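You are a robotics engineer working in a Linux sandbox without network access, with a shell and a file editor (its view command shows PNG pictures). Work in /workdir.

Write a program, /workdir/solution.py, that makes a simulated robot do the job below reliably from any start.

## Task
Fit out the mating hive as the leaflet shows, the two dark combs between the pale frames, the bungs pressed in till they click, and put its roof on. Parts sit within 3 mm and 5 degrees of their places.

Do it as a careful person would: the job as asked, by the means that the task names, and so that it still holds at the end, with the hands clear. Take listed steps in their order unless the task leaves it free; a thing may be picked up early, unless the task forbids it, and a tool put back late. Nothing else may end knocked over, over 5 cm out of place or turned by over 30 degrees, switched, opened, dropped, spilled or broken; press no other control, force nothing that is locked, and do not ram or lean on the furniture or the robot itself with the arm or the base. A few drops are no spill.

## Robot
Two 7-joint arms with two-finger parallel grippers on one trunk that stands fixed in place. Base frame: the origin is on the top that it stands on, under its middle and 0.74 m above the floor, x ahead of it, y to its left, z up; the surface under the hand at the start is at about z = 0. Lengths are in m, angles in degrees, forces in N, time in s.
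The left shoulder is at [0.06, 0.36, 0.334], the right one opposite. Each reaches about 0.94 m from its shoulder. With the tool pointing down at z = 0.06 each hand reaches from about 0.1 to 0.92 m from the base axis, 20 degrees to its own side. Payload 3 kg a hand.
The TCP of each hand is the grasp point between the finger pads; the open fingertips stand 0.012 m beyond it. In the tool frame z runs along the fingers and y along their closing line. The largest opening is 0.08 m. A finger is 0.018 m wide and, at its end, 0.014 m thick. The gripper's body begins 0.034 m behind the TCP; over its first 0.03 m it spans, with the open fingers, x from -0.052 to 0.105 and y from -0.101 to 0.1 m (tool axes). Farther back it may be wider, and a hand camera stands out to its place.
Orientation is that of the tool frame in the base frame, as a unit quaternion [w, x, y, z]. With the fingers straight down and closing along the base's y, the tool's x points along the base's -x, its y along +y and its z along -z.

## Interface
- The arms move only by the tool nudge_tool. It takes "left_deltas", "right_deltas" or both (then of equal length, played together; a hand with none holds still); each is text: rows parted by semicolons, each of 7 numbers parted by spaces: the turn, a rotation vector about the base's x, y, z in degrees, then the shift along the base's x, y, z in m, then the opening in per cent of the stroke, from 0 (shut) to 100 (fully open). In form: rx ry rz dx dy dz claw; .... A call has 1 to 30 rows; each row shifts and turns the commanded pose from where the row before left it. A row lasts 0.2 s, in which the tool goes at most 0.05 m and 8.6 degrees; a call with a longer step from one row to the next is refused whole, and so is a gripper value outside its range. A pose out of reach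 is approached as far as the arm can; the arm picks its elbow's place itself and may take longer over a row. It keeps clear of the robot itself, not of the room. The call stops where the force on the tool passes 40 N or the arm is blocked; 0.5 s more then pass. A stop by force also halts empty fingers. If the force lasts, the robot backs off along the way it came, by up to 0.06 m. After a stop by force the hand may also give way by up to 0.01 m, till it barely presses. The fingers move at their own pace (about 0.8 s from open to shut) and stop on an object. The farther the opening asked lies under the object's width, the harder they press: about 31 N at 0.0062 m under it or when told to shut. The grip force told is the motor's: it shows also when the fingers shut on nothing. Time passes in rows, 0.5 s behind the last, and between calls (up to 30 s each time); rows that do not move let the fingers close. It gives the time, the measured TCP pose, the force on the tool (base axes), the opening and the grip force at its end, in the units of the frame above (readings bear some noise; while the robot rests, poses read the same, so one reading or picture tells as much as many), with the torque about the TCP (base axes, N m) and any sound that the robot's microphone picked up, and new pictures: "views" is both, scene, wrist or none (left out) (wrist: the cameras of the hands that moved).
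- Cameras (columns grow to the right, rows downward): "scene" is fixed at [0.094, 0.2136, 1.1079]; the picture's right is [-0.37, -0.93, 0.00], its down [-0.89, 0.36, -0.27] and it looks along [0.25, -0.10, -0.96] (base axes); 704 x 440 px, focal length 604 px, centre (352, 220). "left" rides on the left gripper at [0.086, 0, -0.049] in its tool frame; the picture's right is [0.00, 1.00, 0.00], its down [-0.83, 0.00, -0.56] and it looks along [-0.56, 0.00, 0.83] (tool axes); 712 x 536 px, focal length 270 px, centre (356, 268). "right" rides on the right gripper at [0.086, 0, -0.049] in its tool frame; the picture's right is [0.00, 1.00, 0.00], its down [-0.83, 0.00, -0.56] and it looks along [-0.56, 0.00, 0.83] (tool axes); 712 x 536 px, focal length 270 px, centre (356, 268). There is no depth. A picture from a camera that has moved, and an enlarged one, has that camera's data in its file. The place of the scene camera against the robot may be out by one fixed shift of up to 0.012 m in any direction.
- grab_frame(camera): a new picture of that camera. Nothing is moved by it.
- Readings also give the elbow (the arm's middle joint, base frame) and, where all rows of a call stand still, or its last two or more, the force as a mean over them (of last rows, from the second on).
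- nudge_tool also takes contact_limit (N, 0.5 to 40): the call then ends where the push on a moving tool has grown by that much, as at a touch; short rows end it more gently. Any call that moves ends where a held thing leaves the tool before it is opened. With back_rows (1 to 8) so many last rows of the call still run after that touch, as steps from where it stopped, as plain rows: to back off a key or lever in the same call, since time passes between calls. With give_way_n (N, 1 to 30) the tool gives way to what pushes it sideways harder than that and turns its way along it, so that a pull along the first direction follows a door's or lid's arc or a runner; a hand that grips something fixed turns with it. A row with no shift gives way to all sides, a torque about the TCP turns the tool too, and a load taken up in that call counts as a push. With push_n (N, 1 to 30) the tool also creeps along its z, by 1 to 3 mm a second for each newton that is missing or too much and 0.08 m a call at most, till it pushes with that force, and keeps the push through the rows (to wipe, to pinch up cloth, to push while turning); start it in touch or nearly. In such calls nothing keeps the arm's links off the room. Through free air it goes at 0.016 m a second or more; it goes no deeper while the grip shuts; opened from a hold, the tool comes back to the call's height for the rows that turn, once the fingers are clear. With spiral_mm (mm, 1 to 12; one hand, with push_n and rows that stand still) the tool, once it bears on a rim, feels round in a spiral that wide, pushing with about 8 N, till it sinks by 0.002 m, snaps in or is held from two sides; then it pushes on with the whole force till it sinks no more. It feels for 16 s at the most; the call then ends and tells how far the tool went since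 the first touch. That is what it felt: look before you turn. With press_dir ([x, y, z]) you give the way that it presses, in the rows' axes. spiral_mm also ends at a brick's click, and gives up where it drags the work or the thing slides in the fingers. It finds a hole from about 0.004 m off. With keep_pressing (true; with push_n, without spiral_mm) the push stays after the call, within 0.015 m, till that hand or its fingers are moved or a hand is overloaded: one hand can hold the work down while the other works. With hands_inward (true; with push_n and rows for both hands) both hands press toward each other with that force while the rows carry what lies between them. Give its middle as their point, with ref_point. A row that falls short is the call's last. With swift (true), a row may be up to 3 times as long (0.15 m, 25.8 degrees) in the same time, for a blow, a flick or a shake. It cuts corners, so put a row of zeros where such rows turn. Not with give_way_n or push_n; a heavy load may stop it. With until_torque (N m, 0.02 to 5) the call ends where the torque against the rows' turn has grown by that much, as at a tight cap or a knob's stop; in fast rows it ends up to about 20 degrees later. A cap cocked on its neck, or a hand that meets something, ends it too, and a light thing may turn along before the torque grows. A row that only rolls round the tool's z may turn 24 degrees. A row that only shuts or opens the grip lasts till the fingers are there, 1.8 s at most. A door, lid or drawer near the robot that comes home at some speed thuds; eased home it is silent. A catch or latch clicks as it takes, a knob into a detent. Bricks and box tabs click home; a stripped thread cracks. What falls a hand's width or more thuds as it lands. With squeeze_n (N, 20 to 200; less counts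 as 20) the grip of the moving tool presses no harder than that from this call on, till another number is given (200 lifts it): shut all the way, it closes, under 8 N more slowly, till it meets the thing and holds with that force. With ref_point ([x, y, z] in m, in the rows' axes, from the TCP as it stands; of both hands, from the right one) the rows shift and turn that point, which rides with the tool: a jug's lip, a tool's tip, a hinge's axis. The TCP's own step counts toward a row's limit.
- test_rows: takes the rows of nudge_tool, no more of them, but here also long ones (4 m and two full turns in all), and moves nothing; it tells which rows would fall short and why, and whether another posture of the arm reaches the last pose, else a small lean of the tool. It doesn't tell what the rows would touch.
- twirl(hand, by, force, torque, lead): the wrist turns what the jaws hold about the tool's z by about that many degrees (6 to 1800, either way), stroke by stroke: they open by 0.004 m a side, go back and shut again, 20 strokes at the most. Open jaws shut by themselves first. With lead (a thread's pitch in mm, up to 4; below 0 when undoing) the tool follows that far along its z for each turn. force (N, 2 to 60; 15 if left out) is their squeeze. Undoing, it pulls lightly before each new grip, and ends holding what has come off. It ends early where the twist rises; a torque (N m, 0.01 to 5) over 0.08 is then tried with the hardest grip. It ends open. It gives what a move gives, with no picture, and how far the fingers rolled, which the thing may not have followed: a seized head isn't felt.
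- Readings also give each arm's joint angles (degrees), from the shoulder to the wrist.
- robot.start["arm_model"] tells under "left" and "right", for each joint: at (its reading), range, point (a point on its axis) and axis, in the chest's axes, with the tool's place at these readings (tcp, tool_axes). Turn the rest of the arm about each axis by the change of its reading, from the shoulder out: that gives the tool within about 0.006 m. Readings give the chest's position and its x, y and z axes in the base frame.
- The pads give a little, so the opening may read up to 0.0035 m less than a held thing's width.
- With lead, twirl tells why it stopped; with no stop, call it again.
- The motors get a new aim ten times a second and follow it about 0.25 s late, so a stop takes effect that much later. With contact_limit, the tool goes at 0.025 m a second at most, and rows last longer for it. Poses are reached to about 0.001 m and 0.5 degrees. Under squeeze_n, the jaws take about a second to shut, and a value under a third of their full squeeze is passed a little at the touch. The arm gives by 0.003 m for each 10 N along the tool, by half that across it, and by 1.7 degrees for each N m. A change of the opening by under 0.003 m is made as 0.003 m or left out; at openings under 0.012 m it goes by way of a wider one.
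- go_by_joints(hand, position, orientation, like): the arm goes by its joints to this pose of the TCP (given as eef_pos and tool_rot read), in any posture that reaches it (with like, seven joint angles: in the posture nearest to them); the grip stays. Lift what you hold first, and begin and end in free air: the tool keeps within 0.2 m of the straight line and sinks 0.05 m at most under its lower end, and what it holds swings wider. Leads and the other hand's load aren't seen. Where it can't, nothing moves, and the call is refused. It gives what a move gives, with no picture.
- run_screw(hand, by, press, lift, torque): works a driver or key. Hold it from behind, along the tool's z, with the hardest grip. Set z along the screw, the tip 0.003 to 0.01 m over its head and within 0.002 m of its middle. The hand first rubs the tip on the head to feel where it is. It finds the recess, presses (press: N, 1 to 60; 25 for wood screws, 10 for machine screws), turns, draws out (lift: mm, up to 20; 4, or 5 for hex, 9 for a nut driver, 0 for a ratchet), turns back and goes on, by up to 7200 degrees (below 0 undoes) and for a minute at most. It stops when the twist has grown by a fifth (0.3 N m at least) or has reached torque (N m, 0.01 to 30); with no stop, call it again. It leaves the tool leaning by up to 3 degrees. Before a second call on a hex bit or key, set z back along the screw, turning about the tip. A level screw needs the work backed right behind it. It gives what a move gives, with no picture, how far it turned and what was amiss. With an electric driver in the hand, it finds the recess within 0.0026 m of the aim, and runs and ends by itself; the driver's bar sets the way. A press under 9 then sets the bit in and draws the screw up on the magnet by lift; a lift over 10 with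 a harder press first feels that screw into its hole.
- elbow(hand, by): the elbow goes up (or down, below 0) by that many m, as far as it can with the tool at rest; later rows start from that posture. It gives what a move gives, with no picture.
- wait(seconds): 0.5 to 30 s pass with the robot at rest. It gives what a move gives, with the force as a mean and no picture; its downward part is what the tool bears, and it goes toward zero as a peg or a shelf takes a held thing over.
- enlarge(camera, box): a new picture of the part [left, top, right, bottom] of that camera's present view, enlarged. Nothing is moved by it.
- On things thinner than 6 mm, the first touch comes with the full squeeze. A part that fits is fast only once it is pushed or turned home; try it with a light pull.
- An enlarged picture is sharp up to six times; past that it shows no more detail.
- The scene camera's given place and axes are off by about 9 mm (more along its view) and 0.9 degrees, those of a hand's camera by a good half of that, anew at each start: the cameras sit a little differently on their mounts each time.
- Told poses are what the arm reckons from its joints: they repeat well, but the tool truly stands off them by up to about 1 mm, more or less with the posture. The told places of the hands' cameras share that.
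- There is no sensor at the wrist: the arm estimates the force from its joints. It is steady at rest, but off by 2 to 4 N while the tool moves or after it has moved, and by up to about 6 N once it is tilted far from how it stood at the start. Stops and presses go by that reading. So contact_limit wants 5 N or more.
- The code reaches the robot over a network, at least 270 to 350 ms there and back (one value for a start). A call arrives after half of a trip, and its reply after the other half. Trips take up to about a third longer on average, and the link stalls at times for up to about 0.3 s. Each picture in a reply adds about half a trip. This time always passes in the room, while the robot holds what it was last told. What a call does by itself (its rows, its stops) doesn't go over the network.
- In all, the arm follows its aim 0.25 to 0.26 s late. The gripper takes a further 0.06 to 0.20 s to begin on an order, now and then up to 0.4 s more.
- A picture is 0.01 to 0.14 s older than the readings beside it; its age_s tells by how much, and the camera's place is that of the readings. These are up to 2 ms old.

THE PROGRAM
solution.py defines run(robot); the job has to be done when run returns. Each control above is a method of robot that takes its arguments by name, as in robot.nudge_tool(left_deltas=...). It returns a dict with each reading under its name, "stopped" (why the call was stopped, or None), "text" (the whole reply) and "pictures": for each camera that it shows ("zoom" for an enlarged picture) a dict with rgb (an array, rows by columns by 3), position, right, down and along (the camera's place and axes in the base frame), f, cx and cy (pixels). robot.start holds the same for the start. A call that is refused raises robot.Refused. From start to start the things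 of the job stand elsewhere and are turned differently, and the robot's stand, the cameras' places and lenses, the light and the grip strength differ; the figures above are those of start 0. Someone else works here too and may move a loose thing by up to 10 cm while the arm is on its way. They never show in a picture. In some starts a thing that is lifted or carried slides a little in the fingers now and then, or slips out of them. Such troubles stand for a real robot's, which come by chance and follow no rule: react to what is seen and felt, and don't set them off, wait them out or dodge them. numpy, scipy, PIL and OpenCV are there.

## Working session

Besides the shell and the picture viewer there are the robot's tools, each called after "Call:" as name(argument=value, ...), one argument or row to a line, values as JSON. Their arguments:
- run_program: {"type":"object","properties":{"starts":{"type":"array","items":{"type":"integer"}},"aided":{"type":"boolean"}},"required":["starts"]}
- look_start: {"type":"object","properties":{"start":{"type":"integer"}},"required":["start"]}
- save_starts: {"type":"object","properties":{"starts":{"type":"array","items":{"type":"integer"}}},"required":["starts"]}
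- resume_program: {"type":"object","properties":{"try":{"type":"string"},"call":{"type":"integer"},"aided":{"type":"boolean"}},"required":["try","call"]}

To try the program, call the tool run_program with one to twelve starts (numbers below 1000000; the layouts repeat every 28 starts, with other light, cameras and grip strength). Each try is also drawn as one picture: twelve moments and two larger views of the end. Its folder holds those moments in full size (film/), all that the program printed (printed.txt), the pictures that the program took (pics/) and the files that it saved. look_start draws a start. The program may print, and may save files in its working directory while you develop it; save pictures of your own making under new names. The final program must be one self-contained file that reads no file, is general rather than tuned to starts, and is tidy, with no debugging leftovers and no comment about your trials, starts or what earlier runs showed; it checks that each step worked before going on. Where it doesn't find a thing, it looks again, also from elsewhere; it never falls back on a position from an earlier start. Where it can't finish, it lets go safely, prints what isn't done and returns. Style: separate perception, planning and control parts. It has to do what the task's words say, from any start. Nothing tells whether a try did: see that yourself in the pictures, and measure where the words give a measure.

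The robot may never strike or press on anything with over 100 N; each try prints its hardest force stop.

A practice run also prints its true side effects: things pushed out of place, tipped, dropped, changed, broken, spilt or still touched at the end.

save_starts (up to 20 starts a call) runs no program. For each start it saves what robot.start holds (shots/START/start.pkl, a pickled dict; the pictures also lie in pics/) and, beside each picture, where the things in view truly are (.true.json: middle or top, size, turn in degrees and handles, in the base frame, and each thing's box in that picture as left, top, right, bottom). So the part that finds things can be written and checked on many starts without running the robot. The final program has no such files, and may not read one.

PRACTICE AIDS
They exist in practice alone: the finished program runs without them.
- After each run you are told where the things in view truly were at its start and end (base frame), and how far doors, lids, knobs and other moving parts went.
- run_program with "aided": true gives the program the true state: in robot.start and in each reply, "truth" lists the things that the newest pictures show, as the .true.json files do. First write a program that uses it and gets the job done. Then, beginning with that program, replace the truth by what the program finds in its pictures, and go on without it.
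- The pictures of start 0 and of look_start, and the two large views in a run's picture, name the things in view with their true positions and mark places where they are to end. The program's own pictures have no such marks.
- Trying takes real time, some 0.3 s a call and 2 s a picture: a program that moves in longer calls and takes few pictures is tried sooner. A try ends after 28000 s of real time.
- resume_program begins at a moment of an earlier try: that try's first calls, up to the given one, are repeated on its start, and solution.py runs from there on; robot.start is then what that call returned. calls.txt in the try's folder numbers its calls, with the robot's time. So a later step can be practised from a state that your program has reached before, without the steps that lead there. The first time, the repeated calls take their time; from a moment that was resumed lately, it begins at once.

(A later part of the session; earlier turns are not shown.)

```bash
cd /workdir; sed -n 291,540p src/f_planner.py; cat src/g_control.py
```

```text
    def pick(self, hand, thing, grasp):
        """The stroke to a grasp: the fingers come from above or, under an overhang, along themselves."""
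        contact, own = thing.pose @ grasp.tool, thing.shape.screens.at(thing.pose)
        if (finger_boxes((grasp.hold.width + 2) * MM).at(contact).clearance(own) < 0
                or PALM.at(contact).clearance(thing.boxes) < 3 * MM):
            return None
        for back in (unit(Z - contact[2, 1] * contact[:3, 1]), -contact[:3, 2]):
            way = [contact, shift(*0.045 * back) @ contact]
            if hand_boxes(grasp.opening).along(line(*way, step=0.009)).clearance(own) > 0:
                return self.easiest(hand, self.lifts(way, 0.075), grasp.opening, self.scene.obstacles([thing]))
        return None

    def openers(self, thing, final=True):
        """Transfers that so far have only a hand and a grasp."""
        return [Transfer(hand, grasp, grasp.cost, final) for grasp in grasps(thing.holds, thing.pose)
                for hand in self.hands]

    def with_picks(self, thing, plans):
        """Those of some transfers whose hands can take the thing, the easiest first."""
        strokes = [(plan, self.pick(plan.hand, thing, plan.grasp)) for plan in plans]
        return sorted((replace(plan, pick=stroke, cost=plan.cost + stroke.cost) for plan, stroke in strokes if stroke),
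                      key=lambda plan: plan.cost)

    def with_place(self, thing, plan, targets):
        """A transfer led on to the easiest of some targets, or None."""
        obstacles, options = self.scene.obstacles([thing]), []
        for target in targets:
            contact = target @ plan.grasp.tool
            if contact[2, 2] < (-0.6 if plan.final else 0.1):
                ways = self.ways_to_seat(thing, plan.grasp, target) if plan.final else self.lifts([contact], 0.1)
                load = thing.shape.boxes.at(inverse(plan.grasp.tool))
                ways = [(penalty, way) for penalty, way in ways if load.at(way[-1]).clearance(obstacles) > 5 * MM
                        and (len(way) < 4 or load.along(line(*way[-2:])).clearance(obstacles) > 5 * MM)]
                place = self.easiest(plan.hand, ways, (plan.grasp.hold.width + 1) * MM, obstacles)
                options += [replace(plan, place=place, target=target, cost=plan.cost + place.cost)] if place else []
        return min(options, key=lambda option: option.cost, default=None)

    def complete(self, thing, plans, targets):
        """The best of some transfers, given easiest first, that can go on to one of the targets, or None."""
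        best = None
        for plan in plans:
            if best and plan.cost + 1 > best.cost:
                break
            best = min(filter(None, (best, self.with_place(thing, plan, targets))), key=lambda p: p.cost, default=None)
        return best

    def to_seat(self, part):
        """The easiest way to bring a part from where it is, maybe in a hand, to its seat, or None."""
        held = [Transfer(hand, hand.grasp, 0.0) for hand in self.hands if hand.load is part]
        plans = held or self.openers(part)
        fitting = [plan for plan in plans if plan.grasp.hold.fits and (part.seat @ plan.grasp.tool)[2, 2] < -0.6]
        direct = self.complete(part, fitting if held else self.with_picks(part, fitting), self.scene.seats(part))
        if direct or part.upright:
            return direct
        plans = self.with_hand_overs(part, plans, (2 if held else 8) * MM)
        for plan in (plans if held else self.with_picks(part, plans))[:6]:
            meeting = self.meeting(part, plan.hand, plan.grasp, plan.meeting.grasp)
            if meeting:
                return replace(plan, meeting=meeting)
        return None

    # ----- a part that lies on its side, as the gate does, is lifted by one hand and taken over by the other

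    def takers(self, part):
        """The easiest transfers by which each hand can seat a part that it has been given."""
        if part not in self.endings:
            seats, self.endings[part] = self.scene.seats(part), []
            fitting = [grasp for grasp in grasps(part.holds, seats[0]) if grasp.hold.fits and grasp.cost < 3.8]
            for hand in self.hands:
                ends = filter(None, (self.with_place(part, Transfer(hand, g, g.cost), seats[:1]) for g in fitting))
                for end, seat in itertools.product(sorted(ends, key=lambda end: end.cost)[:48 // len(seats)], seats):
                    grasp = replace(end.grasp, tool=inverse(seat) @ seats[0] @ end.grasp.tool)
                    self.endings[part].append(replace(end, grasp=grasp, target=seat))
        return self.endings[part]

    def with_hand_overs(self, part, plans, least_gap):
        """Those of some transfers that leave room for the other hand to take the part and go on to the seat."""
        takers = [(end, hand_boxes(end.grasp.opening).at(end.grasp.tool)) for end in self.takers(part)]
        results = []
        for plan in plans:
            giver = hand_boxes(plan.grasp.opening).at(plan.grasp.tool)
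            rooms = [(giver.clearance(taker), end) for end, taker in takers if end.hand is not plan.hand]
            options = [(0.5 * end.cost + 3 * np.exp(-room / 0.008), end) for room, end in rooms if room > least_gap]
            if options:
                cost, end = min(options, key=lambda option: option[0])
                results.append(replace(plan, place=end.place, target=end.target, cost=plan.cost + cost,
                                       meeting=Meeting(end.grasp)))
        return results

    def meeting_poses(self, part, given, taken, side):
        """Poses of a part in free air, with penalties, in which each hand comes from its own side."""
        pits, places = Boxes.join(self.scene.pits(part)), []
        for x, y in itertools.product((0.36, 0.43, 0.5, 0.57), np.arange(-0.28, 0.3, 0.07)):
            room = max(pits.distance(np.array([[x, y, 0.32]]))[0], 0)
            places.append((3 * np.exp(-room / 0.03) + 4 * np.hypot(x - 0.45, y), shift(x, y, 0.32)))
        across, up = unit(given.tool[:3, 2] - taken.tool[:3, 2]), -given.tool[:3, 2] - taken.tool[:3, 2]
        opposed = np.linalg.norm(up) < 0.7
        up = unit(np.cross(across, taken.tool[:3, 1]) if opposed else up)
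        local = inverse(shift(*part.shape.middle) @ from_axes(across, up))
        turns = itertools.product(range(0, 360, 45) if opposed else (0, 30, -30), (0, 15, -15), (0, -30, 30))
        turns = [turn("z", swing + 90 - 90 * side) @ turn("x", lean) @ turn("y", roll) for roll, lean, swing in turns]
        places = sorted(places, key=lambda entry: entry[0])[:4] + [(3, shift(0.45, 0, 0.32))]
        return [(penalty, place @ spin @ local) for penalty, place in places for spin in turns]

    def meeting(self, part, giver, given, taken):
        """Where and how the two hands meet."""
        taker, obstacles, best, least = self.other(giver), self.scene.obstacles([part]), None, np.inf
        for penalty, pose in self.meeting_poses(part, given, taken, taker.side):
            if least < penalty + 3:
                break
            give, take = pose @ given.tool, pose @ taken.tool
            held = giver.arm.easy_postures(give, 1)
            arrive = len(held) and self.stroke(taker, [take, take @ shift(z=-0.08)], taken.opening, obstacles, [held[0]])
            leave = arrive and self.stroke(giver, [give, give @ shift(z=-0.08)], given.opening, obstacles,
                                           [arrive.path[0]])
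            if leave and penalty + arrive.cost + leave.cost < least:
                best, least = Meeting(taken, arrive, leave), penalty + arrive.cost + leave.cost
        return best

    # ----- making room

    def next_move(self, part):
        """The thing to move next for fitting a part, and the way: straight to the seat if that is easy enough."""
        self.endings = {}
        direct = self.to_seat(part)
        if part.pose is not None and (direct is None or direct.cost > self.EASY):
            limit = min(direct.cost - 2, self.EASY + 1.5) if direct else np.inf
            detour = self.slide(part, limit) or (part.upright or not direct) and self.relay(part, part, limit)
            if detour and (direct is None or detour.cost < direct.cost):
                return part, detour
            for thing in self.neighbours(part) if direct is None else ():
                relay = self.helps(part, thing, None) and self.relay(thing, part, np.inf)
                if relay:
                    return thing, relay
        if direct is None:
            raise DeadEnd(f"there is no way to take the {part.name} to its seat")
        return part, direct

    def neighbours(self, part):
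        """The other parts that stand on the table near a part, the nearest first."""
        loose = [other for other in self.scene.known([part])
                 if other.lays and other.upright and other.pose[2, 3] < 4 * MM]
        gaps = [(other.boxes.clearance(part.boxes, 0.15), other) for other in loose]
        return [other for distance, other in sorted(gaps, key=lambda entry: entry[0]) if distance < 0.12]

    def helps(self, part, moved, spot):
        """Whether a part can be taken, or slid free, once another thing stands at a spot."""
        with moved.imagined_at(spot):
            return bool(self.to_seat(part) or self.slide(part, np.inf))

    def outreach(self, point):
        """How far a place lies from the nearer arm's foot."""
        return min(np.linalg.norm((point - hand.arm.shoulder)[:2]) for hand in self.hands)

    def slide(self, part, limit):
        """A way to slide a flat part to where bringing it to its seat costs less than the limit, or None."""
        presses = self.presses(part)
        if not presses:
            return None
        plans = self.openers(part)
        plans = (filter(None, (self.with_place(part, plan, self.scene.seats(part)) for plan in plans)) if part.upright
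                 else self.with_hand_overs(part, plans, 12 * MM))
        plans = sorted(plans, key=lambda plan: plan.cost)[:40]
        obstacles, options = self.scene.obstacles([part], table=False), []
        needed = min(part.boxes.clearance(obstacles) - 0.5 * MM, 6 * MM)
        for distance, way in itertools.product((0.03, 0.05, 0.075, 0.1, 0.14, 0.19), range(0, 360, 15)):
            motion = shift(*distance * turn("z", way)[:3, 0])
            end = motion @ part.pose
            if part.shape.boxes.along(line(part.pose, end, 0.01)).clearance(obstacles) > needed:
                rooms = [hand_boxes(plan.grasp.opening).at(end @ plan.grasp.tool).clearance(obstacles) for plan in plans]
                roomy = sorted(((plan.cost + 10 * np.exp(-room / 0.01), plan) for room, plan in zip(rooms, plans)
                                if room > 7 * MM), key=lambda entry: entry[0])
                effort = 8 * distance + 30 * max(0.3 - self.outreach(end[:3, 3]), 0)
                options += [(effort + roomy[0][0], effort, motion, [plan for _, plan in roomy[:6]])] if roomy else []
        rated = []
        for _, effort, motion, plans in sorted(options, key=lambda option: option[0])[:40]:
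            with part.imagined_at(motion @ part.pose):
                rated += [(effort + plan.cost, motion) for plan in self.with_picks(part, plans)[:1] if plan.cost < limit]
        slides = (self.press_and_slide(part, presses, motion) for _, motion in sorted(rated, key=lambda r: r[0])[:12])
        return next(filter(None, slides), None)

    def presses(self, part):
        """The easiest ways to set the shut fingertips on a part that lies low, as slides that go nowhere yet."""
        obstacles, slides = self.scene.obstacles([part]), []
        pads = part.pads if part.boxes.corners()[:, 2].max() < 0.07 else []
        for (rank, pad), yaw, tilt in itertools.product(enumerate(pads), range(0, 360, 30), (0, 25)):
            above = apply(part.pose, np.array(pad) * MM) + Z
            top = above - part.boxes.cast(above, -Z[None])[0] * Z
            way = [raised(tool_down(top, yaw, tilt), fingertip_reach(tilt) + rise) for rise in (0, 0.045, 0.12)]
            for hand in self.hands if hand_boxes(0).at(raised(way[0], 6 * MM)).clearance(part.boxes) > 0 else ():
                stroke = self.stroke(hand, way, 0.0, obstacles)
                slides += [Slide(hand, stroke, np.eye(4), stroke.cost + 0.6 * min(rank, 1) + tilt / 20)] if stroke else []
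        return sorted(slides, key=lambda slide: slide.cost)[:16]

    def press_and_slide(self, part, presses, motion):
        obstacles, slides = self.scene.obstacles([part]), []
        for press in presses:
            way = press.stroke.way
            stroke = self.stroke(press.hand, [motion @ way[-1], motion @ way[0], *way], 0.0, obstacles)
            slides += [Slide(press.hand, replace(stroke, way=way), motion, stroke.cost + press.cost)] if stroke else []
        return min(slides, key=lambda slide: slide.cost, default=None)

    def free_spots(self, thing, lay, hand, near):
        """Pairs of opposite poses in which a hand can lay a thing on the table to be taken up again, the best first."""
        obstacles, front = self.scene.obstacles([thing], table=False), apply(self.scene.hive.pose, [-0.1, 0, 0])
        tall = Boxes.join(other.boxes for other in self.scene.known([thing]) if other.shape is not BUNG)
        lay, spots = shift(*-apply(lay, thing.shape.middle)[:2]) @ lay, []
        for x, y, yaw in itertools.product(np.arange(0.2, 0.68, 0.04), np.arange(-0.56, 0.6, 0.04), (0, 90)):
            point = np.array([x, self.scene.centre[1] + y, 0])
            pair = [shift(*point) @ turn("z", yaw + half) @ lay for half in (0, 180)]
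            boxes, outreach = thing.shape.boxes.at(pair[0]), self.outreach(point)
            if (outreach > 0.24 and 0.24 < np.linalg.norm((point - hand.arm.shoulder)[:2]) < 0.76
                    and np.linalg.norm(point - front) > 0.22 and boxes.clearance(obstacles) > 0.02):
                spots.append((3 * np.exp(-boxes.clearance(tall, 0.1) / 0.04) + 12 * max(0.34 - outreach, 0)
                              + np.linalg.norm(point - near) + abs(point[1]) * (lay[2, 2] < 0.9), pair))
        return [pair for _, pair in sorted(spots, key=lambda entry: entry[0])]

    def relay(self, moved, part, limit):
        """A way to set a thing down on a free spot from which it can be fitted, and which frees a part; or None."""
        for lay in moved.lays:
            plans = [plan for plan in self.openers(moved, final=False)
                     if (lay @ plan.grasp.tool)[2, 2] < 0.1 and abs((lay @ plan.grasp.tool)[2, 1]) < 0.5]
            picks, tries = self.with_picks(moved, plans), 8
            for pair in self.free_spots(moved, lay, picks[0].hand, moved.middle)[:30] if picks else ():
                plan = tries > 0 and self.complete(moved, picks[:16], pair)
                if plan:
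                    with moved.imagined_at(plan.target):
                        onward = self.to_seat(moved)
                    tries -= not moved.upright
                    if onward and onward.cost < min(limit, self.EASY + 1.5 + 3 * bool(onward.meeting)):
                        if moved is part or self.helps(part, moved, plan.target):
                            return plan
                        tries -= 3
        return None

    def putting_back(self, hand):
        """A way to set a held thing down: where it lay, on a free spot, or at the worst just as it hangs."""
        thing, plan = hand.load, Transfer(hand, hand.grasp, 0.0, final=False)
        hanging = raised(hand.load_pose, -thing.shape.boxes.at(hand.load_pose).corners()[:, 2].min())
        spots = (pair for lay in [*thing.lays, hanging] for pair in self.free_spots(thing, lay, hand, hanging[:3, 3])[:12])
        for targets in itertools.chain([[hand.origin]] * (hand.origin is not None), spots):
            result = self.with_place(thing, plan, targets)
            if result:
                return result
        raise DeadEnd(f"there is no way to put the {thing.name} back")
# =====================================================================================
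# Control
# =====================================================================================

class Link:
    """The robot's interface and its latest reply."""

    def __init__(self, robot):
        self.robot, self.reply = robot, robot.start
        self.clicks = 0

    def call(self, control, **arguments):
        try:
            reply = getattr(self.robot, control)(**arguments)
        except self.robot.Refused as refusal:
            raise Trouble(f"{control} was refused: {refusal}") from None
        self.clicks += any(sound in str(reply.get("heard")) for sound in ("click", "snap"))
        self.reply = {**self.reply, **reply}
        return self.reply


class Hand:
    """One arm with its gripper and camera."""

    STROKE = 0.08

    def __init__(self, link, name):
        self.link, self.name = link, name
        self.arm = Arm(link.reply["arm_model"][name], np.array(link.reply["chest position"]))
        self.side = np.sign(self.arm.shoulder[1])
        self.camera, self.mount = Camera(), inverse(self.tool) @ camera_pose(link.reply["pictures"][name])
        self.aim, self.opening = self.tool, self.STROKE
        self.load = self.grasp = self.origin = None  # what it holds, how, and where that lay
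        self.stroke = None  # the straight way that the tool is on

    def _reading(self, name):
        return np.array(self.link.reply[f"{self.name}_{name}"])

    @property
    def tool(self):
        pose = shift(*self._reading("eef_pos"))
        pose[:3, :3] = Rotation.from_quat(np.roll(self._reading("tool_rot"), -1)).as_matrix()
        return pose

    @property
    def joints(self):
        return self._reading("joint angles")

    @property
    def width(self):
        return float(self._reading("grip_width"))

    @property
    def force(self):
        return self._reading("force")

    @property
    def body(self):
        """The hand and what it holds, in the tool frame."""
        held = [self.load.shape.boxes.at(inverse(self.grasp.tool))] if self.load else []
        return Boxes.join([hand_boxes(self.width)] + held)

    @property
    def load_pose(self):
        return self.tool @ inverse(self.grasp.tool)

    def load_middles(self, tools):
        """Where the middle of the load is at several poses of the tool."""
        return tools[:, :3] @ inverse(self.grasp.tool) @ np.r_[self.load.shape.middle, 1]

    @property
    def holds_on(self):
        return self.width > MM and abs(self.width - self.grasp.hold.width * MM + MM) < 4 * MM

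    def go(self, posture, tool=None):
        """Go to a posture by the joints."""
        tool = self.arm.tool(posture) if tool is None else tool
        reply = self.link.call("go_by_joints", hand=self.name, position=tool[:3, 3].tolist(), like=posture.tolist(),
                               orientation=np.roll(Rotation.from_matrix(tool[:3, :3]).as_quat(), 1).tolist())
        arrived = not reply["stopped"] and gap(tool, self.tool)[0] < 0.01
        self.aim = tool if arrived else self.tool
        self.check_load()
        if not arrived:
            raise Trouble(f"the {self.name} arm didn't arrive: {reply['stopped']}")

    def play(self, poses, **options):
        """Move through poses, one a row. Returns why it stopped early, or None."""
        for first in range(0, len(poses), 30):
            way = [self.aim] + poses[first:first + 30]
            rows = [(*rotation_between(a, b), *(b - a)[:3, 3], 100 * self.opening / self.STROKE)
                    for a, b in zip(way, way[1:])]
            text = "; ".join(" ".join(f"{value:.6f}" for value in row) for row in rows)
            reply = self.link.call("nudge_tool", **{f"{self.name}_deltas": text}, views="none", **options)
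            self.aim = way[-1]
            if reply["stopped"] or "out of reach" in reply["text"]:
                fine = [pose for a, b in zip(way, way[1:]) for pose in line(a, b, step=0.25 * MM)]
                self.aim = min(fine, key=lambda pose: np.linalg.norm((pose - self.tool)[:3, 3]))
            self.check_load()
            if reply["stopped"]:
                return reply["stopped"]
            if "out of reach" in reply["text"]:
                raise OutOfReach(f"the {self.name} hand can't reach its aim")
        return None

    def move(self, pose, step=0.03):
        """Move straight through free air."""
        reason = self.play(line(self.aim, pose, step, angle=6.0))
        if reason:
            raise Trouble(f"the {self.name} hand was stopped: {reason}")
        if gap(self.aim, self.tool)[0] > 1.5 * MM:
            self.aim = self.tool

    def feel(self, poses, force=6.0, step=0.004):
        """Move slowly through poses. Returns whether a touch ended the move."""
        way = [self.aim] + poses
        reason = self.play([pose for a, b in zip(way, way[1:]) for pose in line(a, b, step, 2.0)], contact_limit=force)
        return reason is not None

    def trimmed(self, pose):
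        """The aim that brings the tool to a pose, given how far it now lags its aim."""
        aim = pose.copy()
        aim[:3, :3] = self.aim[:3, :3] @ self.tool[:3, :3].T @ pose[:3, :3]
        return shift(*(self.aim - self.tool)[:3, 3]) @ aim

    def set_opening(self, opening):
        self.opening = float(np.clip(opening, 0.0, self.STROKE))
        self.play([self.aim])

    def grip(self, thing, grasp):
        self.set_opening(0.0)
        self.grasp = grasp
        if not self.holds_on:
            self.set_opening(grasp.opening)
            raise Trouble(f"the {self.name} hand missed the {thing.name}")
        self.load, self.origin, thing.pose = thing, thing.pose, None

    def let_go(self, spare=None):
        self.load = None
        self.set_opening(self.grasp.opening if spare is None else self.grasp.hold.width * MM + spare)

    def check_load(self):
        if self.load and not self.holds_on:
            thing = self.load
            thing.lost_at = self.load_middles(self.tool[None])[0]
            self.let_go()
            raise Slip(f"the {thing.name} slipped out of the {self.name} hand")

    def look(self, other):
        """A picture by this hand's camera."""
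        picture = self.link.call("grab_frame", camera=self.name)["pictures"][self.name]
        return View(picture, self.camera, self._screens(other))

    def _screens(self, other):
        """The parts of the robot that can be in this camera's way."""
        own = Boxes.join([finger_boxes(self.width).grown(MM), Boxes.of([(-33, 26, -105, 105, -125, -34)])]).at(self.tool)
        centres = np.vstack([self.arm.spheres(self.joints)[Arm.TRUNK], other.arm.spheres(other.joints)])
        radii = np.r_[Arm.RADII[Arm.TRUNK], Arm.RADII]
        links = Boxes(centres, np.tile(np.eye(3), (len(radii), 1, 1)), np.outer(radii, np.ones(3)))
        return Boxes.join([own, links, hand_boxes(other.width).at(other.tool), Scene.POST, Scene.FEET])
```

```bash
cd /workdir; cat src/h_job.py
```

```text
class Job:
    """Carries out the leaflet's steps and checks each of them."""

    # Where to aim (mm from the measured seat) after each time that a part has caught on an edge.
    OFFSETS = ((0, 0), (0, 0.8), (0, -0.8), (1, 0), (-1, 0), (0, 1.6), (0, -1.6), (2, 0), (-2, 0), (0, 0))
    TOLERANCE = 4.5 * MM  # a part that hasn't sunk into its seat stands off by more than this

    def __init__(self, robot):
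        self.link, self.scene = Link(robot), Scene()
        self.hands = [Hand(self.link, name) for name in HANDS]
        self.planner, self.watch = Planner(self.scene, self.hands), Watch(self.scene)
        self.attempts = []  # hands and contacts of the strokes begun in the present move

    # ----- getting about

    def travel(self, hand, posture, tool=None):
        if tool is not None or np.abs(hand.joints - posture).max() > 5:
            *vias, last = self.planner.route(hand, posture)
            for via in vias:
                hand.go(via)
            hand.go(last, tool)

    def make_way(self, hand, rest=None):
        """Send the other arm to its rest."""
        other = self.planner.other(hand)
        rest = self.planner.rest(other) if rest is None else rest
        try:
            self.travel(other, rest)
        except Trouble:
            self.travel(hand, self.planner.rest(hand))
            self.travel(other, rest)

    def approach(self, hand, stroke):
        self.attempts.append((hand, stroke.contact))
        self.make_way(hand, stroke.rest)
        self.travel(hand, stroke.path[-1], stroke.entry)
        hand.stroke = stroke

    def withdraw(self, hand, legs=None):
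        """Leave the present stroke, or its first legs, the way the tool came; gently at first."""
        stroke, hand.stroke, gentle = hand.stroke, None, 0.03
        try:
            for start, end in list(zip(stroke.way, stroke.way[1:]))[:legs] if stroke else ():
                direction = unit((end - start)[:3, 3])
                length = direction @ (end - hand.aim)[:3, 3]
                for stretch, step in ((min(length, gentle), 0.008), (length - gentle, 0.03)):
                    if stretch > MM:
                        hand.move(shift(*stretch * direction) @ hand.aim, step)
                gentle = 0.0 if length > MM else gentle
        except Slip:
            hand.stroke = stroke
            raise

    # ----- looking

    def look(self, hand):
        return hand.look(self.planner.other(hand))

    def look_at(self, hand, target, yaws=range(0, 360, 45), pitches=(0,), distances=(0.45,)):
        """A list with a picture of a point, empty if the arm can't get there."""
        try:
            self.travel(hand, *self.planner.viewpoint(hand, target, yaws, pitches, distances))
        except Trouble:
            return []
        return [self.look(hand)]

    def survey(self):
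        """Find the hive, align both cameras on it, and find all other things."""
        views = []
        for x, y in ((0.34, 0.33), (0.45, 0.2), (0.4, 0.45)):
            for hand in self.hands:
                views += self.look_at(hand, (x, y * hand.side, 0), (0,), distances=(0.58,))
            self.watch.first_sight_of_hive(views[-2:])
            if self.scene.hive.pose is not None:
                break
        else:
            raise Trouble("the hive is nowhere to be seen")
        for hand in self.hands:
            self.make_way(hand)
            middle = apply(self.scene.hive.pose, [0, 0, 0.08])
            toward = heading(middle - hand.arm.shoulder)
            for swing, pitches in ((-70, (15, 25, 5)), (0, (30, 40, 20)), (70, (20, 10, 30))):
                yaws = toward + swing * hand.side + np.array([0, -20, 20])
                views += self.look_at(hand, middle, yaws, pitches, (0.34, 0.42, 0.5))
            views += self.look_at(hand, middle + [0.22, 0.15 * hand.side, -0.08])
            own = [view for view in views if view.camera is hand.camera]
            self.scene.hive.pose = calibrate(hand.camera, own, self.scene.hive.pose)
        for thing in self.missing():
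            self.watch.find(thing, views)

    def missing(self):
        return [thing for thing in self.scene.things
                if thing.pose is None and thing not in [hand.load for hand in self.hands]]

    def onlookers(self, point):
        """The hands, first the one that is better placed to look at a point."""
        return sorted(self.hands, key=lambda hand: abs(np.linalg.norm(hand.arm.shoulder - point) - 0.5) + bool(hand.load))

    def look_round(self, point):
        """Pictures of a place on the table from above and from the sides."""
        target, views = np.r_[point[:2], 0.05], []
        for hand in self.onlookers(target):
            if len(views) < 3:
                self.make_way(hand)
                views += self.look_at(hand, target, pitches=(0, 10), distances=(0.42, 0.5))
                for yaw in heading(target - hand.arm.shoulder) + np.array([0, -110, 110]):
                    views += self.look_at(hand, target, yaw + np.array([0, -25, 25]), (22, 32), (0.33, 0.4))
        return views

    def look_for_missing(self):
        """Look where things went missing, and then at the table from more places, until every thing is found."""
        views = []
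        for thing in self.missing():
            if thing.lost_at is not None:
                views = self.look_round(thing.lost_at)
                if views:
                    self.watch.find(thing, views, thing.lost_at)
                    self.watch.notice_changes(views, [thing])
        for x, y in ((0.15, 0.2), (0.15, -0.2), (-0.05, 0.35), (-0.05, -0.35), (0.2, 0.45), (0.2, -0.45), (0.25, 0)):
            if not self.missing():
                return
            target = shift(x, y)[:3, 3] + self.scene.centre
            hand = self.onlookers(target)[0]
            self.make_way(hand)
            views += self.look_at(hand, target, pitches=(0, 15), distances=(0.45, 0.55))
            for thing in self.missing() if views else ():
                self.watch.find(thing, views)

    def close_in(self, hand, thing, stroke):
        """Bring the tool near to its place on a thing, watching for changes. Returns the way that is left."""
        planned, back = thing.pose, shift_between(*stroke.way[:2])
        for near in (False, True):
            if near:
                hand.move(back @ thing.pose @ inverse(planned) @ stroke.contact)
            view = self.look(hand)
            seen = self.watch.follow(thing, view)
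            others = [] if near else self.watch.notice_changes([view], [thing])
            if others or not seen or not close(planned, thing.pose, 0.008, 6):
                raise Trouble(f"the {(others or [thing])[0].name} is not where it was")
        contact = thing.pose @ inverse(planned) @ stroke.contact
        return blend(back @ contact, contact, 0.25), contact

    def measure_load(self, hand, view):
        pose = self.watch.free_pose(hand.load.shape, hand.load_pose, view, hand.tool, Watch.HELD)
        if pose is None:
            raise Trouble(f"the {hand.load.name} can't be made out in the {hand.name} hand")
        hand.grasp = replace(hand.grasp, tool=inverse(pose) @ hand.tool)

    # ----- moving things

    def take(self, thing, plan):
        hand = plan.hand
        hand.set_opening(plan.grasp.opening)
        self.approach(hand, plan.pick)
        near, contact = self.close_in(hand, thing, plan.pick)
        if hand.feel([hand.trimmed(near), hand.trimmed(contact)]):
            if gap(hand.tool, contact)[0] > 3 * MM:
                raise Trouble(f"the {hand.name} hand met something on the way to the {thing.name}")
            hand.move(raised(hand.tool, 0.5 * MM))
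        hand.grip(thing, replace(plan.grasp, tool=inverse(thing.pose) @ hand.tool))
        self.withdraw(hand)

    def hand_over(self, plan):
        giver, taker, meeting = plan.hand, self.planner.other(plan.hand), plan.meeting
        thing = giver.load
        taker.set_opening(meeting.grasp.opening)
        self.make_way(giver)
        self.travel(giver, meeting.arrive.rest, meeting.leave.contact)
        self.measure_load(giver, self.look(giver))
        self.travel(taker, meeting.arrive.path[-1], meeting.arrive.entry)
        taker.stroke, pose = meeting.arrive, giver.load_pose
        for standoff in (0.06, 0.03):
            taker.move(pose @ meeting.grasp.tool @ shift(z=-standoff))
            frame = upright_frame(thing.shape, pose)
            pose = self.watch.free_pose(thing.shape, pose, self.look(taker), frame, [(2, 2, 2, 1, 1, 1), Watch.LOOSE[0]])
            if pose is None:
                raise Trouble(f"the {taker.name} hand can't make out the {thing.name}")
        contact = taker.trimmed(pose @ meeting.grasp.tool)
        if taker.feel([contact @ shift(z=-0.025), contact]):
            raise Trouble(f"the {taker.name} hand met something on the way to the {thing.name}")
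        taker.grip(thing, replace(meeting.grasp, tool=inverse(pose) @ taker.tool))
        giver.stroke, taker.stroke = meeting.leave, None
        giver.let_go()
        self.withdraw(giver)
        return taker

    def set_down(self, plan):
        """Lower the held thing until it stands, and let it go."""
        hand, thing = plan.hand, plan.hand.load
        self.approach(hand, plan.place)
        with suppress(Trouble):
            self.measure_load(hand, self.look(hand))
        goal = plan.target @ hand.grasp.tool
        hand.move(shift_between(*plan.place.way) @ goal)
        hand.feel([raised(goal, 0.006)], step=0.01) or hand.feel([raised(goal, -3 * MM)], step=MM)
        self.scene.set_pose(thing, hand.load_pose)
        hand.let_go()
        self.withdraw(hand)
        self.watch.follow(thing, self.look(hand))

    def slide(self, thing, plan):
        """Land the shut fingertips softly on a thing, press a little, and draw it along."""
        hand = plan.hand
        hand.set_opening(0.06)
        self.approach(hand, plan.stroke)
        _, contact = self.close_in(hand, thing, plan.stroke)
        hand.set_opening(0.0)
        touched = hand.feel([raised(contact, 5 * MM)]) or hand.feel([raised(contact, -6 * MM)], 5.0, 0.7 * MM)
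        if not touched or gap(hand.tool, contact)[0] > 6 * MM:
            raise Trouble(f"the {hand.name} hand didn't land on the {thing.name}")
        landed, pressed = hand.tool, raised(hand.aim, -(3.5 if thing.shape is ROOF else 2.5) * MM)
        reason = hand.play(line(hand.aim, pressed, 0.6 * MM) + line(pressed, plan.motion @ pressed, 0.004))
        self.scene.set_pose(thing, shift_between(landed, hand.tool) @ thing.pose)
        hand.move(raised(hand.aim, 0.02))
        self.withdraw(hand)
        hand.set_opening(0.06)
        if not self.watch.follow(thing, self.look(hand)) or reason:
            raise Trouble(f"sliding the {thing.name} didn't work")

    # ----- fitting

    def seat_in_view(self, part, seat, view, screens):
        """Where a view shows a seat that was planned for; a bung's is in the crown board."""
        base = self.scene.crown if part.shape is BUNG else self.scene.hive
        pose = self.watch.steady_pose(base, view, screens)
        if pose is None:
            self.watch.notice_changes([view])
            raise Trouble(f"the {base.name} isn't seen where it was")
        hive = pose @ inverse(base.seat) if part.shape is BUNG else pose
        return min(self.scene.seats(part, hive), key=lambda option: gap(option, seat)[1])

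    def preview_seat(self, part, plan):
        """Measure a seat with the empty hand, for a part that will hide it."""
        plan.hand.set_opening(Hand.STROKE)
        self.approach(plan.hand, plan.place)
        plan.hand.stroke = None
        return self.seat_in_view(part, plan.target, self.look(plan.hand), Boxes.of([]))

    def line_up(self, hand, seat, measured):
        """The aim that puts the held part on its seat, from a new picture."""
        part, view = hand.load, self.look(hand)
        self.measure_load(hand, view)
        if measured is None:
            measured = self.seat_in_view(part, seat, view, part.shape.bulk.at(hand.load_pose))
        return hand.trimmed(measured @ hand.grasp.tool)

    def insert(self, hand, stroke, seat, measured):
        """Lower the held part onto its seat, lining it up before each narrow place and after each snag."""
        part, stops = hand.load, [stop * MM for stop in hand.load.stops]
        self.approach(hand, stroke)
        goal = self.line_up(hand, seat, measured)
        for waypoint in stroke.way[:1:-1]:
            hand.move(shift_between(stroke.way[1], waypoint) @ raised(goal, stops[0]))
        hand.move(raised(hand.aim, stops[0] - (hand.aim - goal)[2, 3]), step=0.015)
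        height, snags, offset = stops[0], list(self.OFFSETS), np.eye(4)
        while snags:
            goal, drop = offset @ self.line_up(hand, seat, measured), release_height(part, hand.grasp)
            onward = max([stop for stop in stops if stop < height] + [drop or -2 * MM])
            first = max(height - 0.022, onward)
            try:
                touched = (hand.feel([raised(goal, height), raised(goal, first)], 8.0, 0.002)
                           or first > onward and hand.feel([raised(goal, onward)], 8.0))
            except OutOfReach:
                if (hand.tool - goal)[2, 3] > drop + 0.015:
                    raise
                return
            left = (hand.tool - goal)[2, 3]
            if left < drop + 4.3 * MM and (touched or onward not in stops):
                return
            height = onward
            if touched or onward not in stops:
                height = min(stop for stop in stops + [max(left + 0.006, stops[0])] if stop > left)
                offset = shift(*seat[:3, :2] @ snags.pop(0) * MM)
            hand.move(raised(hand.aim, height - (hand.aim - goal)[2, 3]), step=0.008)
        raise Trouble(f"the {part.name} doesn't go in")

    def press_home(self, hand, clicks):
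        """Push down, harder each time, until a new click is heard. Returns whether it is."""
        for force in (24.0, 38.0):
            if self.link.clicks == clicks:
                hand.feel([raised(hand.tool, -(5 + 0.35 * force) * MM)], force, 1.5 * MM)
        return self.link.clicks > clicks

    def press_with_fingertips(self, hand, bung, clicks):
        """Press on a bung that stands in its hole."""
        top = apply(bung.pose, bung.shape.middle * 2)
        hand.move(shift(*top - hand.aim[:3, 3] + [0, 0, 0.03]) @ hand.aim)
        hand.set_opening(0.0)
        hand.feel([raised(hand.aim, -0.022)])
        if not self.press_home(hand, clicks):
            raise Trouble(f"the {bung.name} doesn't click")

    def shake_down(self, hand, seat):
        """Nudge a frame to and fro between the opened fingers, in case it has landed beside its notches."""
        ways = [shift(*seat[:3, 1] * across * MM) @ hand.aim for across in (-1.5, 1.5, -2.3, 2.3, 0)]
        hand.play([pose for pose in ways for _ in range(2)])

    def sits_right(self, hand, part, seat, measured):
        """Measure a part that has been let go, and compare that with its seat."""
        view = self.look(hand)
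        seat = self.seat_in_view(part, seat, view, Boxes.of([])) if part.shape is not ROOF else measured
        pose = self.watch.free_pose(part.shape, part.pose, view, upright_frame(part.shape, part.pose),
                                    [(1.5, 1.5, 1.5, 1, 1, 1), *Watch.LOOSE], [part])
        if pose is None:
            return None
        part.pose = pose
        return self.sits_at(part, seat)

    def sits_at(self, part, seat):
        middle = shift(*part.shape.middle)
        return close(part.pose @ middle, seat @ middle, self.TOLERANCE, 5 if part.shape is not BUNG else 180)

    def has_landed_right(self, part):
        """Whether a part is in its seat already, or in its twin's, which then becomes its own."""
        for twin in self.scene.parts if part.pose is not None and (part.clicked or part.shape is not BUNG) else ():
            if (twin.shape is part.shape and twin not in self.scene.fitted
                    and any(self.sits_at(part, seat) for seat in self.scene.seats(twin))):
                part.seat, twin.seat = twin.seat, part.seat
                return True
        return False

    def fit(self, part, plan):
        measured = self.preview_seat(part, plan) if part.shape in (CROWN, ROOF) else None
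        if plan.pick:
            self.take(part, plan)
        hand, clicks = self.hand_over(plan) if plan.meeting else plan.hand, self.link.clicks
        self.insert(hand, plan.place, plan.target, measured)
        pressed = part.shape is not BUNG or self.press_home(hand, clicks)
        drop = release_height(part, hand.grasp)
        part.pose = raised(hand.load_pose, -drop)
        hand.let_go(2.5 * MM)
        if drop:
            self.shake_down(hand, plan.target)
        if not pressed:
            self.press_with_fingertips(hand, part, clicks)
        part.clicked = self.link.clicks > clicks
        self.withdraw(hand, legs=2)
        hand.set_opening(Hand.STROKE)
        verdict = self.sits_right(hand, part, plan.target, measured)
        if not verdict:
            self.travel(hand, *self.planner.viewpoint(hand, part.middle, range(0, 360, 45), (0, 15), (0.28, 0.35)))
            verdict = self.sits_right(hand, part, plan.target, measured)
        if not verdict:
            self.scene.set_pose(part, None if verdict is None else part.pose)
            raise Trouble(f"the {part.name} doesn't sit right")
        self.scene.count_fitted(part)

    # ----- the job

    def put_back(self, hand):
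        self.set_down(self.planner.putting_back(hand))

    def advance(self, part, keep_hold):
        """Make the next move toward fitting a part."""
        for hand in self.hands:
            hand.check_load()
            self.withdraw(hand)
        for hand in self.hands:
            if hand.load and (hand.load is not part or part.shape in (CROWN, ROOF) or not keep_hold):
                self.put_back(hand)
        self.look_for_missing()
        if part in self.missing():
            raise DeadEnd(f"the {part.name} isn't found")
        if self.has_landed_right(part):
            return self.scene.count_fitted(part)
        thing, plan = self.planner.next_move(part)
        if isinstance(plan, Slide):
            self.slide(thing, plan)
        elif plan.final:
            self.fit(part, plan)
        else:
            self.take(thing, plan)
            self.set_down(plan)

    def do_step(self, part):
        """Fit one part, planning anew after each trouble and looking for the part anew after a dead end."""
        tries_in_hand, dead_ends, self.planner.failures = 0, 0, []
        for _ in range(14):
            if part in self.scene.fitted or dead_ends == 3:
                break
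            tries_in_hand = tries_in_hand + 1 if any(hand.load for hand in self.hands) else 0
            self.attempts = []
            try:
                self.advance(part, keep_hold=tries_in_hand <= 3)
            except DeadEnd as trouble:
                print(f"{part.name}: {trouble}")
                part.lose()
                tries_in_hand, dead_ends = 3, dead_ends + 1
            except Trouble as trouble:
                print(f"{part.name}: {trouble}")
                self.planner.failures += self.attempts[-1:] * (4 if isinstance(trouble, OutOfReach) else 1)
        if part not in self.scene.fitted:
            raise Trouble(f"the {part.name} could not be fitted")

    def stand_clear(self):
        """Empty both hands and take them to their rests."""
        for action, hand in itertools.product((self.withdraw, self.put_back, self.make_way), self.hands):
            try:
                if action != self.put_back or hand.load:
                    action(hand)
            except Trouble as trouble:
                print(f"{hand.name} hand: {trouble}")

    def run(self):
        try:
            self.survey()
            for part in self.scene.parts:
                self.do_step(part)
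        except Trouble as trouble:
            print(f"Stopped: {trouble}.")
        if self.scene.centre is not None:
            self.stand_clear()
        undone = [part.name for part in self.scene.parts if part not in self.scene.fitted]
        print(f"Not done: {', '.join(undone)}." if undone else "The hive is fitted out.")


def run(robot):
    Job(robot).run()
```

```bash
cd /workdir; cat dev/hook.py dev/inject.py dev/resume.sh dev/lg.sh dev/sum.sh dev/st.py dev/data.py; ls runs/028_start182 | tr '\n' ' ' | cut -c1-1500
```

```text
# ---- development hook
import pickle as _pickle, time as _time
from PIL import Image as _Image
np.set_printoptions(precision=2, suppress=True, linewidth=200)
_LOG = open("log.txt", "w")
_COUNT = [0]
def LOG(*a):
    print(*a, file=_LOG, flush=True)
def _show(T):
    return f"{(T[:3,3]*1000).round(1)} {Rotation.from_matrix(T[:3,:3]).as_euler('xyz',degrees=True).round(2)}"
def _true_pose(t):
    n,c,yaw=t['name'],np.array(t['centre']),t['yaw']
    if n=='mating hive': return shift(c[0],c[1],0)@turn('z',yaw+90)@shift(.0175,0,0)
    if n=='entrance gate': return shift(*c)@turn('z',yaw+90)@turn('y',-t['tilt'])@shift(0.01,0,-.05)
    if n=='leaflet': return shift(c[0],c[1],0)@turn('z',yaw+90)@shift(-.0965,0,0)@turn('y',33)
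    return shift(c[0],c[1],t['foot_top_z'][0])@turn('z',yaw+90)
_NAMES={'mating hive':['hive'],'frame rack':['rack'],'leaflet':['leaflet'],'entrance gate':['gate'],'queen excluder':['excluder'],'syrup feeder':['feeder'],'comb frame':['first comb','second comb'],'foundation frame':['first pale frame','second pale frame'],'crown board':['crown board'],'cork bung':['first bung','second bung'],'hive roof':['roof']}
def _use_truth(sc,tr):
    by={t.name:t for t in sc.things}; used={}
    for t in sorted(tr,key=lambda t:t['centre'][1]):
        k=used.get(t['name'],0); used[t['name']]=k+1
        if k<len(_NAMES[t['name']]): by[_NAMES[t['name']][k]].pose=_true_pose(t)
_call = Link.call
def _logged(self, control, **k):
    _COUNT[0] += 1
    try:
        r = _call(self, control, **k)
    except Trouble as e:
        LOG(f"#{_COUNT[0]} REFUSED", e); raise
    h = k.get("hand") or k.get("camera") or ("left" if "left_deltas" in k else "right")
    if control in ("grab_frame", "enlarge"):
        LOG(f"#{_COUNT[0]} t={r['t']} {control} {h}")
    else:
        n = k.get(h + "_deltas", "").count(";") + 1
        extra = {a: b for a, b in k.items() if a not in ("hand", "position", "orientation", "like", "views", "left_deltas", "right_deltas")}
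        snd = [l for l in r["text"].split("\n") if any(w in l.lower() for w in ("heard", "click", "thud", "reach", "short", "spiral", "left the", "sank", "felt"))]
        if k.get("like") is not None and np.abs(np.array(r[h+'_joint angles']) - k['like']).max() > 4: snd.append(f"LIKE {np.array(k['like']).round()} GOT {np.array(r[h+'_joint angles']).round()}")
        LOG(f"#{_COUNT[0]} t={r['t']} {control[:5]} {h[0]} n={n} {extra or ''} p={np.array(r[h+'_eef_pos'])*1000} F={np.array(r[h+'_force'])} M={np.array(r[h+'_torque'])} w={r[h+'_grip_width']*1000:.1f} {(r['stopped'] or '').replace('the force on the tool changed by as much as was asked','TOUCH').split('; the commanded')[0]} {[l for l in snd if l != r['stopped']] or ''}")
    return r
Link.call = _logged
_View_init = View.__init__
def _saving(self, picture, camera, screens):
    _View_init(self, picture, camera, screens)
    self.tag = _COUNT[0]
    r = {k: v for k, v in _LINK[0].reply.items() if k not in ("pictures",)}
    _pickle.dump(dict(P=picture, reply=r, offset=camera.offset.copy(), screens=(screens.centres, screens.axes, screens.halves),
                      poses={t.name: t.pose for t in _SCENE[0].things}), open(f"v{_COUNT[0]:03d}.pkl", "wb"))
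View.__init__ = _saving
_LINK, _SCENE = [None], [None]
_Link_init, _Scene_init = Link.__init__, Scene.__init__
def _li(self, robot): _Link_init(self, robot); _LINK[0] = self
def _si(self): _Scene_init(self); _SCENE[0] = self
Link.__init__, Scene.__init__ = _li, _si
import functools as _ft, builtins as _bi
def print(*a, **k):
    if "file" not in k: LOG("PRINT", *a)
    _bi.print(*a, **k)
def _rel(A, B):
    d = inverse(A) @ B
    return f"d={(d[:3,3]*1000).round(2)} r={Rotation.from_matrix(d[:3,:3]).as_rotvec(degrees=True).round(2)}"
_SHAPES = {id(v): k for k, v in list(globals().items()) if isinstance(v, Shape)}
_fit_edges, _QUIET = fit_edges, [0]
def fit_edges(shape, pose, views, screens, frame, sigma, search=True):
    f = _fit_edges(shape, pose, views, screens, frame, sigma, search)
    if not _QUIET[0]:
        LOG(f"    fit {_SHAPES[id(shape)]} s={sigma[0]} sup={f.support:.2f} n={f.count} {_rel(pose, f.pose)} -> {_show(f.pose)}")
        _pickle.dump((_SHAPES[id(shape)], pose, f.pose, frame, sigma, (screens.centres, screens.axes, screens.halves), views[-1].camera.offset), open(f"v{views[-1].tag:03d}.fits", "ab"))
    return f
def _quiet(owner, name, after=None):
    f = getattr(owner, name) if owner else globals()[name]
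    def g(*a, **k):
        _QUIET[0] += 1; t0 = _time.process_time()
        try: r = f(*a, **k)
        finally: _QUIET[0] -= 1
        if after: after(r, _time.process_time() - t0, *a)
        return r
    setattr(owner, name, g) if owner else globals().__setitem__(name, g)
_quiet(None, "calibrate", lambda r, t, cam, *a: LOG("  calib", _show(r), cam.offset * 1000))
_quiet(Search, "best", lambda r, t, s, *a: LOG(f"  best {_SHAPES[id(s.shape)]} sup={r.support:.2f} col={r.colour:.2f} n={r.count} {_show(r.pose)} {t:.1f}s"))
_quiet(FreeSearch, "best", lambda r, t, s, *a: LOG(f"  free {_SHAPES[id(s.shape)]} " + (f"sup={r.support:.2f} col={r.colour:.2f} n={r.count} {_show(r.pose)} mid {apply(r.pose, s.shape.middle)*1000}" if r else "none") + f" {t:.1f}s"))
_quiet(Watch, "notice_changes", lambda r, t, *a: r and LOG("  changes", [x.name for x in r]))
def _plan_log(r, t, *a):
    thing, p = r
    if isinstance(p, Slide): LOG(f"PLAN slide {thing.name} {p.hand.name} cost {p.cost:.1f} {_rel(thing.pose, p.motion @ thing.pose)} {t:.1f}s")
    else: LOG(f"PLAN {'fit' if p.final else 'relay'} {thing.name} {p.hand.name} cost {p.cost:.1f} tilt {np.degrees(np.arcsin(p.place.contact[2,0])):.0f} {'' if p.pick else 'FROM HAND'} {p.grasp.hold.point} w{p.grasp.hold.width} {'MEET' if p.meeting else ''} {t:.1f}s")
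_quiet(Planner, "next_move", _plan_log)
def _announce(name):
    f = getattr(Job, name)
    def g(*a, **k):
        LOG("STEP", name); return f(*a, **k)
    setattr(Job, name, g)
for _n in ("take", "hand_over", "insert", "press_home", "press_with_fingertips", "sits_right", "put_back", "stand_clear", "slide", "set_down", "preview_seat", "look_round"):
    if hasattr(Job, _n): _announce(_n)
_do_step = Job.do_step
def _saved_step(self, part):
    if part in self.scene.fitted: return
    _pickle.dump(dict(poses={t.name: t.pose for t in self.scene.things}, centre=self.scene.centre, fitted=[t.name for t in self.scene.fitted], call=_COUNT[0], reply={k: v for k, v in self.link.reply.items() if k != 'pictures'},
                      hands=[(h.camera.offset, h.camera.table_colour, h.mount, h.aim, h.opening) for h in self.hands]), open(f"state{len(self.scene.fitted):02d}.pkl", "wb"))
    LOG(f"==== {part.name} (after call {_COUNT[0]})")
    return _do_step(self, part)
Job.do_step = _saved_step

# ---- practice only: lets chosen parts fall once while they are carried, and goes on past parts that fail
_DROP = {}
def _arm_drops(robot, names):
    rng = np.random.default_rng(int(robot.start["pictures"]["left"]["rgb"].sum()) % 99991 if "left" in robot.start.get("pictures", {}) else 1)
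    for n in names: _DROP[n] = rng.uniform(0.04, 0.16) if rng.random() < 0.5 else rng.uniform(0.16, 0.45)
    if "gate" in _DROP and rng.random() < 0.4: _DROP["gate"] += 0.4
    LOG("DROPS", {k: round(v, 2) for k, v in _DROP.items()})
_play, _go = Hand.play, Hand.go
def _drop(hand):
    thing = hand.load; del _DROP[thing.name]
    LOG("INJECT drop", thing.name)
    hand.load = None
    hand.opening = min(hand.grasp.hold.width * MM + 5 * MM, 0.08); _play(hand, [hand.aim] * 4)
    hand.opening = 0.0; _play(hand, [hand.aim])
    hand.load = thing
    if hand.holds_on: LOG("INJECT still held")
    hand.check_load()
def _play2(self, poses, **k):
    name = self.load.name if self.load else None
    if name in _DROP and not k:
        d = np.cumsum(np.linalg.norm(np.diff([p[:3, 3] for p in [self.aim] + poses], axis=0), axis=1))
        if d[-1] > _DROP[name]:
            i = int(np.searchsorted(d, _DROP[name])) + 1
            _play(self, poses[:i]); _drop(self)
            return _play(self, poses[i:])
        _DROP[name] -= d[-1]
    return _play(self, poses, **k)
def _go2(self, posture, tool=None):
    name = self.load.name if self.load else None
    if name in _DROP:
        d = gap(self.tool, self.arm.tool(posture))[0]
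        if d > _DROP[name]:
            _go(self, self.joints + (posture - self.joints) * max(_DROP[name] / d, 0.1)); _drop(self)
        else: _DROP[name] -= d
    return _go(self, posture, tool)
Hand.play, Hand.go = _play2, _go2
_step = Job.do_step
def _lenient(self, part):
    try: _step(self, part)
    except Trouble as e:
        print("FAILED", e, "at", None if part.pose is None else _show(part.pose))
        self.stand_clear()
        if part.shape is CROWN: self.scene.parts[:] = [p for p in self.scene.parts if p.shape is not BUNG]
        if part.pose is None: self.scene.things.remove(part)
Job.do_step = _lenient
def run(robot):
    job = Job(robot)
    _arm_drops(robot, [p.name for p in job.scene.parts])
    job.run()
#!/bin/sh
# usage: resume.sh RUN NN [extra.py] -> solution.py that goes on from state NN of a run; prints the call to resume from
cd /workdir
cat > /tmp/probe_resume.py <<EOP

_RUN, _STATE = "/workdir/runs/$1", "$2"
def resumed_job(robot):
    import glob
    st = _pickle.load(open(f"{_RUN}/state{_STATE}.pkl", "rb"))
    last = st.get("reply") or _pickle.load(open(f"{_RUN}/v{st['call']:03d}.pkl", "rb"))["reply"]
    class R:
        Refused = robot.Refused
        start = {**last, **{k: v for k, v in robot.start.items() if k != "pictures"}, "pictures": {h: dict(position=[0,0,0], right=[1,0,0], down=[0,1,0], along=[0,0,1]) for h in HANDS}}
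        def __getattr__(self, n): return getattr(robot, n)
    job = Job(R())
    _COUNT[0] = st["call"]
    by = {t.name: t for t in job.scene.things}
    for n, p in st["poses"].items(): by[n].pose = p
    job.scene.centre, job.scene.fitted = st["centre"], [by[n] for n in st["fitted"]]
    for h, (off, col, mount, aim, opening) in zip(job.hands, st["hands"]):
        h.camera.offset, h.camera.table_colour, h.mount, h.aim, h.opening = off, col, mount, aim, opening
    job.survey = lambda: None
    return job
def run(robot):
    resumed_job(robot).run()
EOP
cat /tmp/probe_resume.py $3 > /tmp/probe_all.py
sh dev/mk.sh /tmp/probe_all.py
python3 -c "import pickle;print('call',pickle.load(open('runs/$1/state$2.pkl','rb'))['call'])"
#!/bin/sh
# compact log
sed -E "s/ +/ /g; s/\[ /[/g; s/ \]/]/g; s/'contact_limit'/cl/; s/ M=\[[^]]*\]//; s/ -> .*//; s/t=[0-9.]+ //" "$1" | grep -v grab_frame
#!/bin/sh
# usage: sum.sh RUNNO -> odd events per start
cd /workdir; for d in runs/$1_start*; do python3 - $d <<'P'
import re,sys,numpy as np
d=sys.argv[1]; part=''; out=[]; n=''
for l in open(d+'/log.txt'):
    if l.startswith('===='): part=l.split('(')[0][5:].strip()
    if l.startswith('#'): n=l.split()[0]
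    if l.startswith('PRINT') and 'fitted out' not in l: out.append(f"{n} {l[6:].strip()[:70]}")
    if '40 N' in l: out.append(f"{n} 40N in {part}")
    if 'thud' in l or 'REFUSED' in l: out.append(f"{n} {'thud' if 'thud' in l else 'refused'} {part}")
    m=re.search(r'fit (\w+) s=(2|8) sup=([\d.]+) n=(\d+) d=\[(.*?)\] r=\[(.*?)\]',l)
    if m and float(m[3])>.75 and np.linalg.norm(np.array(m[5].split(),float))>4: out.append(f"{n} slid {m[1]} {np.array(m[5].split(),float).round()}")
    if l.startswith('STEP insert'): k=0
    if 'TOUCH' in l and "8.0}" in l:
        k+=1
        if k==2: out.append(f"{n} snag {part}")
print(d[-9:],' | '.join(out)[:700])
P
done
from data import *
def state(run,nn):
    st=pickle.load(open(f'/workdir/runs/{run}/state{nn}.pkl','rb')); sc=Scene(); by={t.name:t for t in sc.things}
    for n,p in st['poses'].items(): by[n].pose=p
    sc.centre,sc.fitted=st['centre'],[by[n] for n in st['fitted']]
    hands=[FakeHand(h) for h in HANDS]
    for h in hands: h.joints=np.array(st['reply'][h.name+'_joint angles'])
    return sc,hands,Planner(sc,hands)
from plan import *
def load(f,cam=None):
    d=pickle.load(open(f,'rb')); cam=cam or Camera()
    if not cam.offset.any(): cam.offset=d['offset'].copy()
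    v=View(d['P'],cam,Boxes(*d['screens'])); v.d=d; v.f=f; return v
def start_of(f): return int(f.split('_start')[1].split('/')[0].split('_')[0])
def scene_of(v):
    s=start_of(v.f); full=full_scene(s%28); 
    if 'truth' in v.d['reply']:
        loose=true_scene(v.d['reply']['truth'])
        for a,b in zip(full.things,loose.things):
            if b.pose is not None: a.pose=b.pose
    if s%28==16 and full.parts[0].pose[2,3]<0.03: full.parts[0].pose=shift(.469,-.018,.012)@turn('z',-13+90)@turn('y',90)@shift(.01,0,-.05)
    return full
calls.txt log.txt printed.txt solution.py state00.pkl state01.pkl state02.pkl v002.pkl v004.pkl v007.pkl v009.pkl v011.pkl v013.pkl v016.pkl v018.pkl v020.pkl v022.pkl v025.fits v025.pkl v027.fits v027.pkl v037.fits v037.pkl v040.fits v040.pkl v042.fits v042.pkl v050.fits v050.pkl v053.fits v053.pkl v055.fits v055.pkl v066.fits v066.pkl v070.fits v070.pkl v078.fits v078.pkl v081.fits v081.pkl v083.fits v083.pkl v091.fits v091.pkl v095.fits v095.pkl v103.fits v103.pkl v106.fits v106.pkl v108.fits v108.pkl v116.pkl v118.pkl v120.pkl v122.pkl v125.fits v125.pkl v127.fits v127.pkl v137.fits v137.pkl v140.pkl v142.pkl v144.pkl v146.pkl v148.pkl v150.pkl v152.pkl v154.pkl v158.fits v158.pkl v160.fits v160.pkl v165.pkl v167.pkl v169.pkl v171.pkl v174.fits v174.pkl v176.fits v176.pkl v180.pkl v182.pkl v184.pkl v186.pkl v188.pkl v190.pkl v192.pkl v194.pkl v197.fits v197.pkl v199.fits v199.pkl v209.fits v209.pkl v212.pkl v214.pkl v216.pkl v218.pkl v220.pkl v222.pkl v224.pkl v226.pkl v228.pkl v230.pkl v232.pkl v234.pkl 
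```

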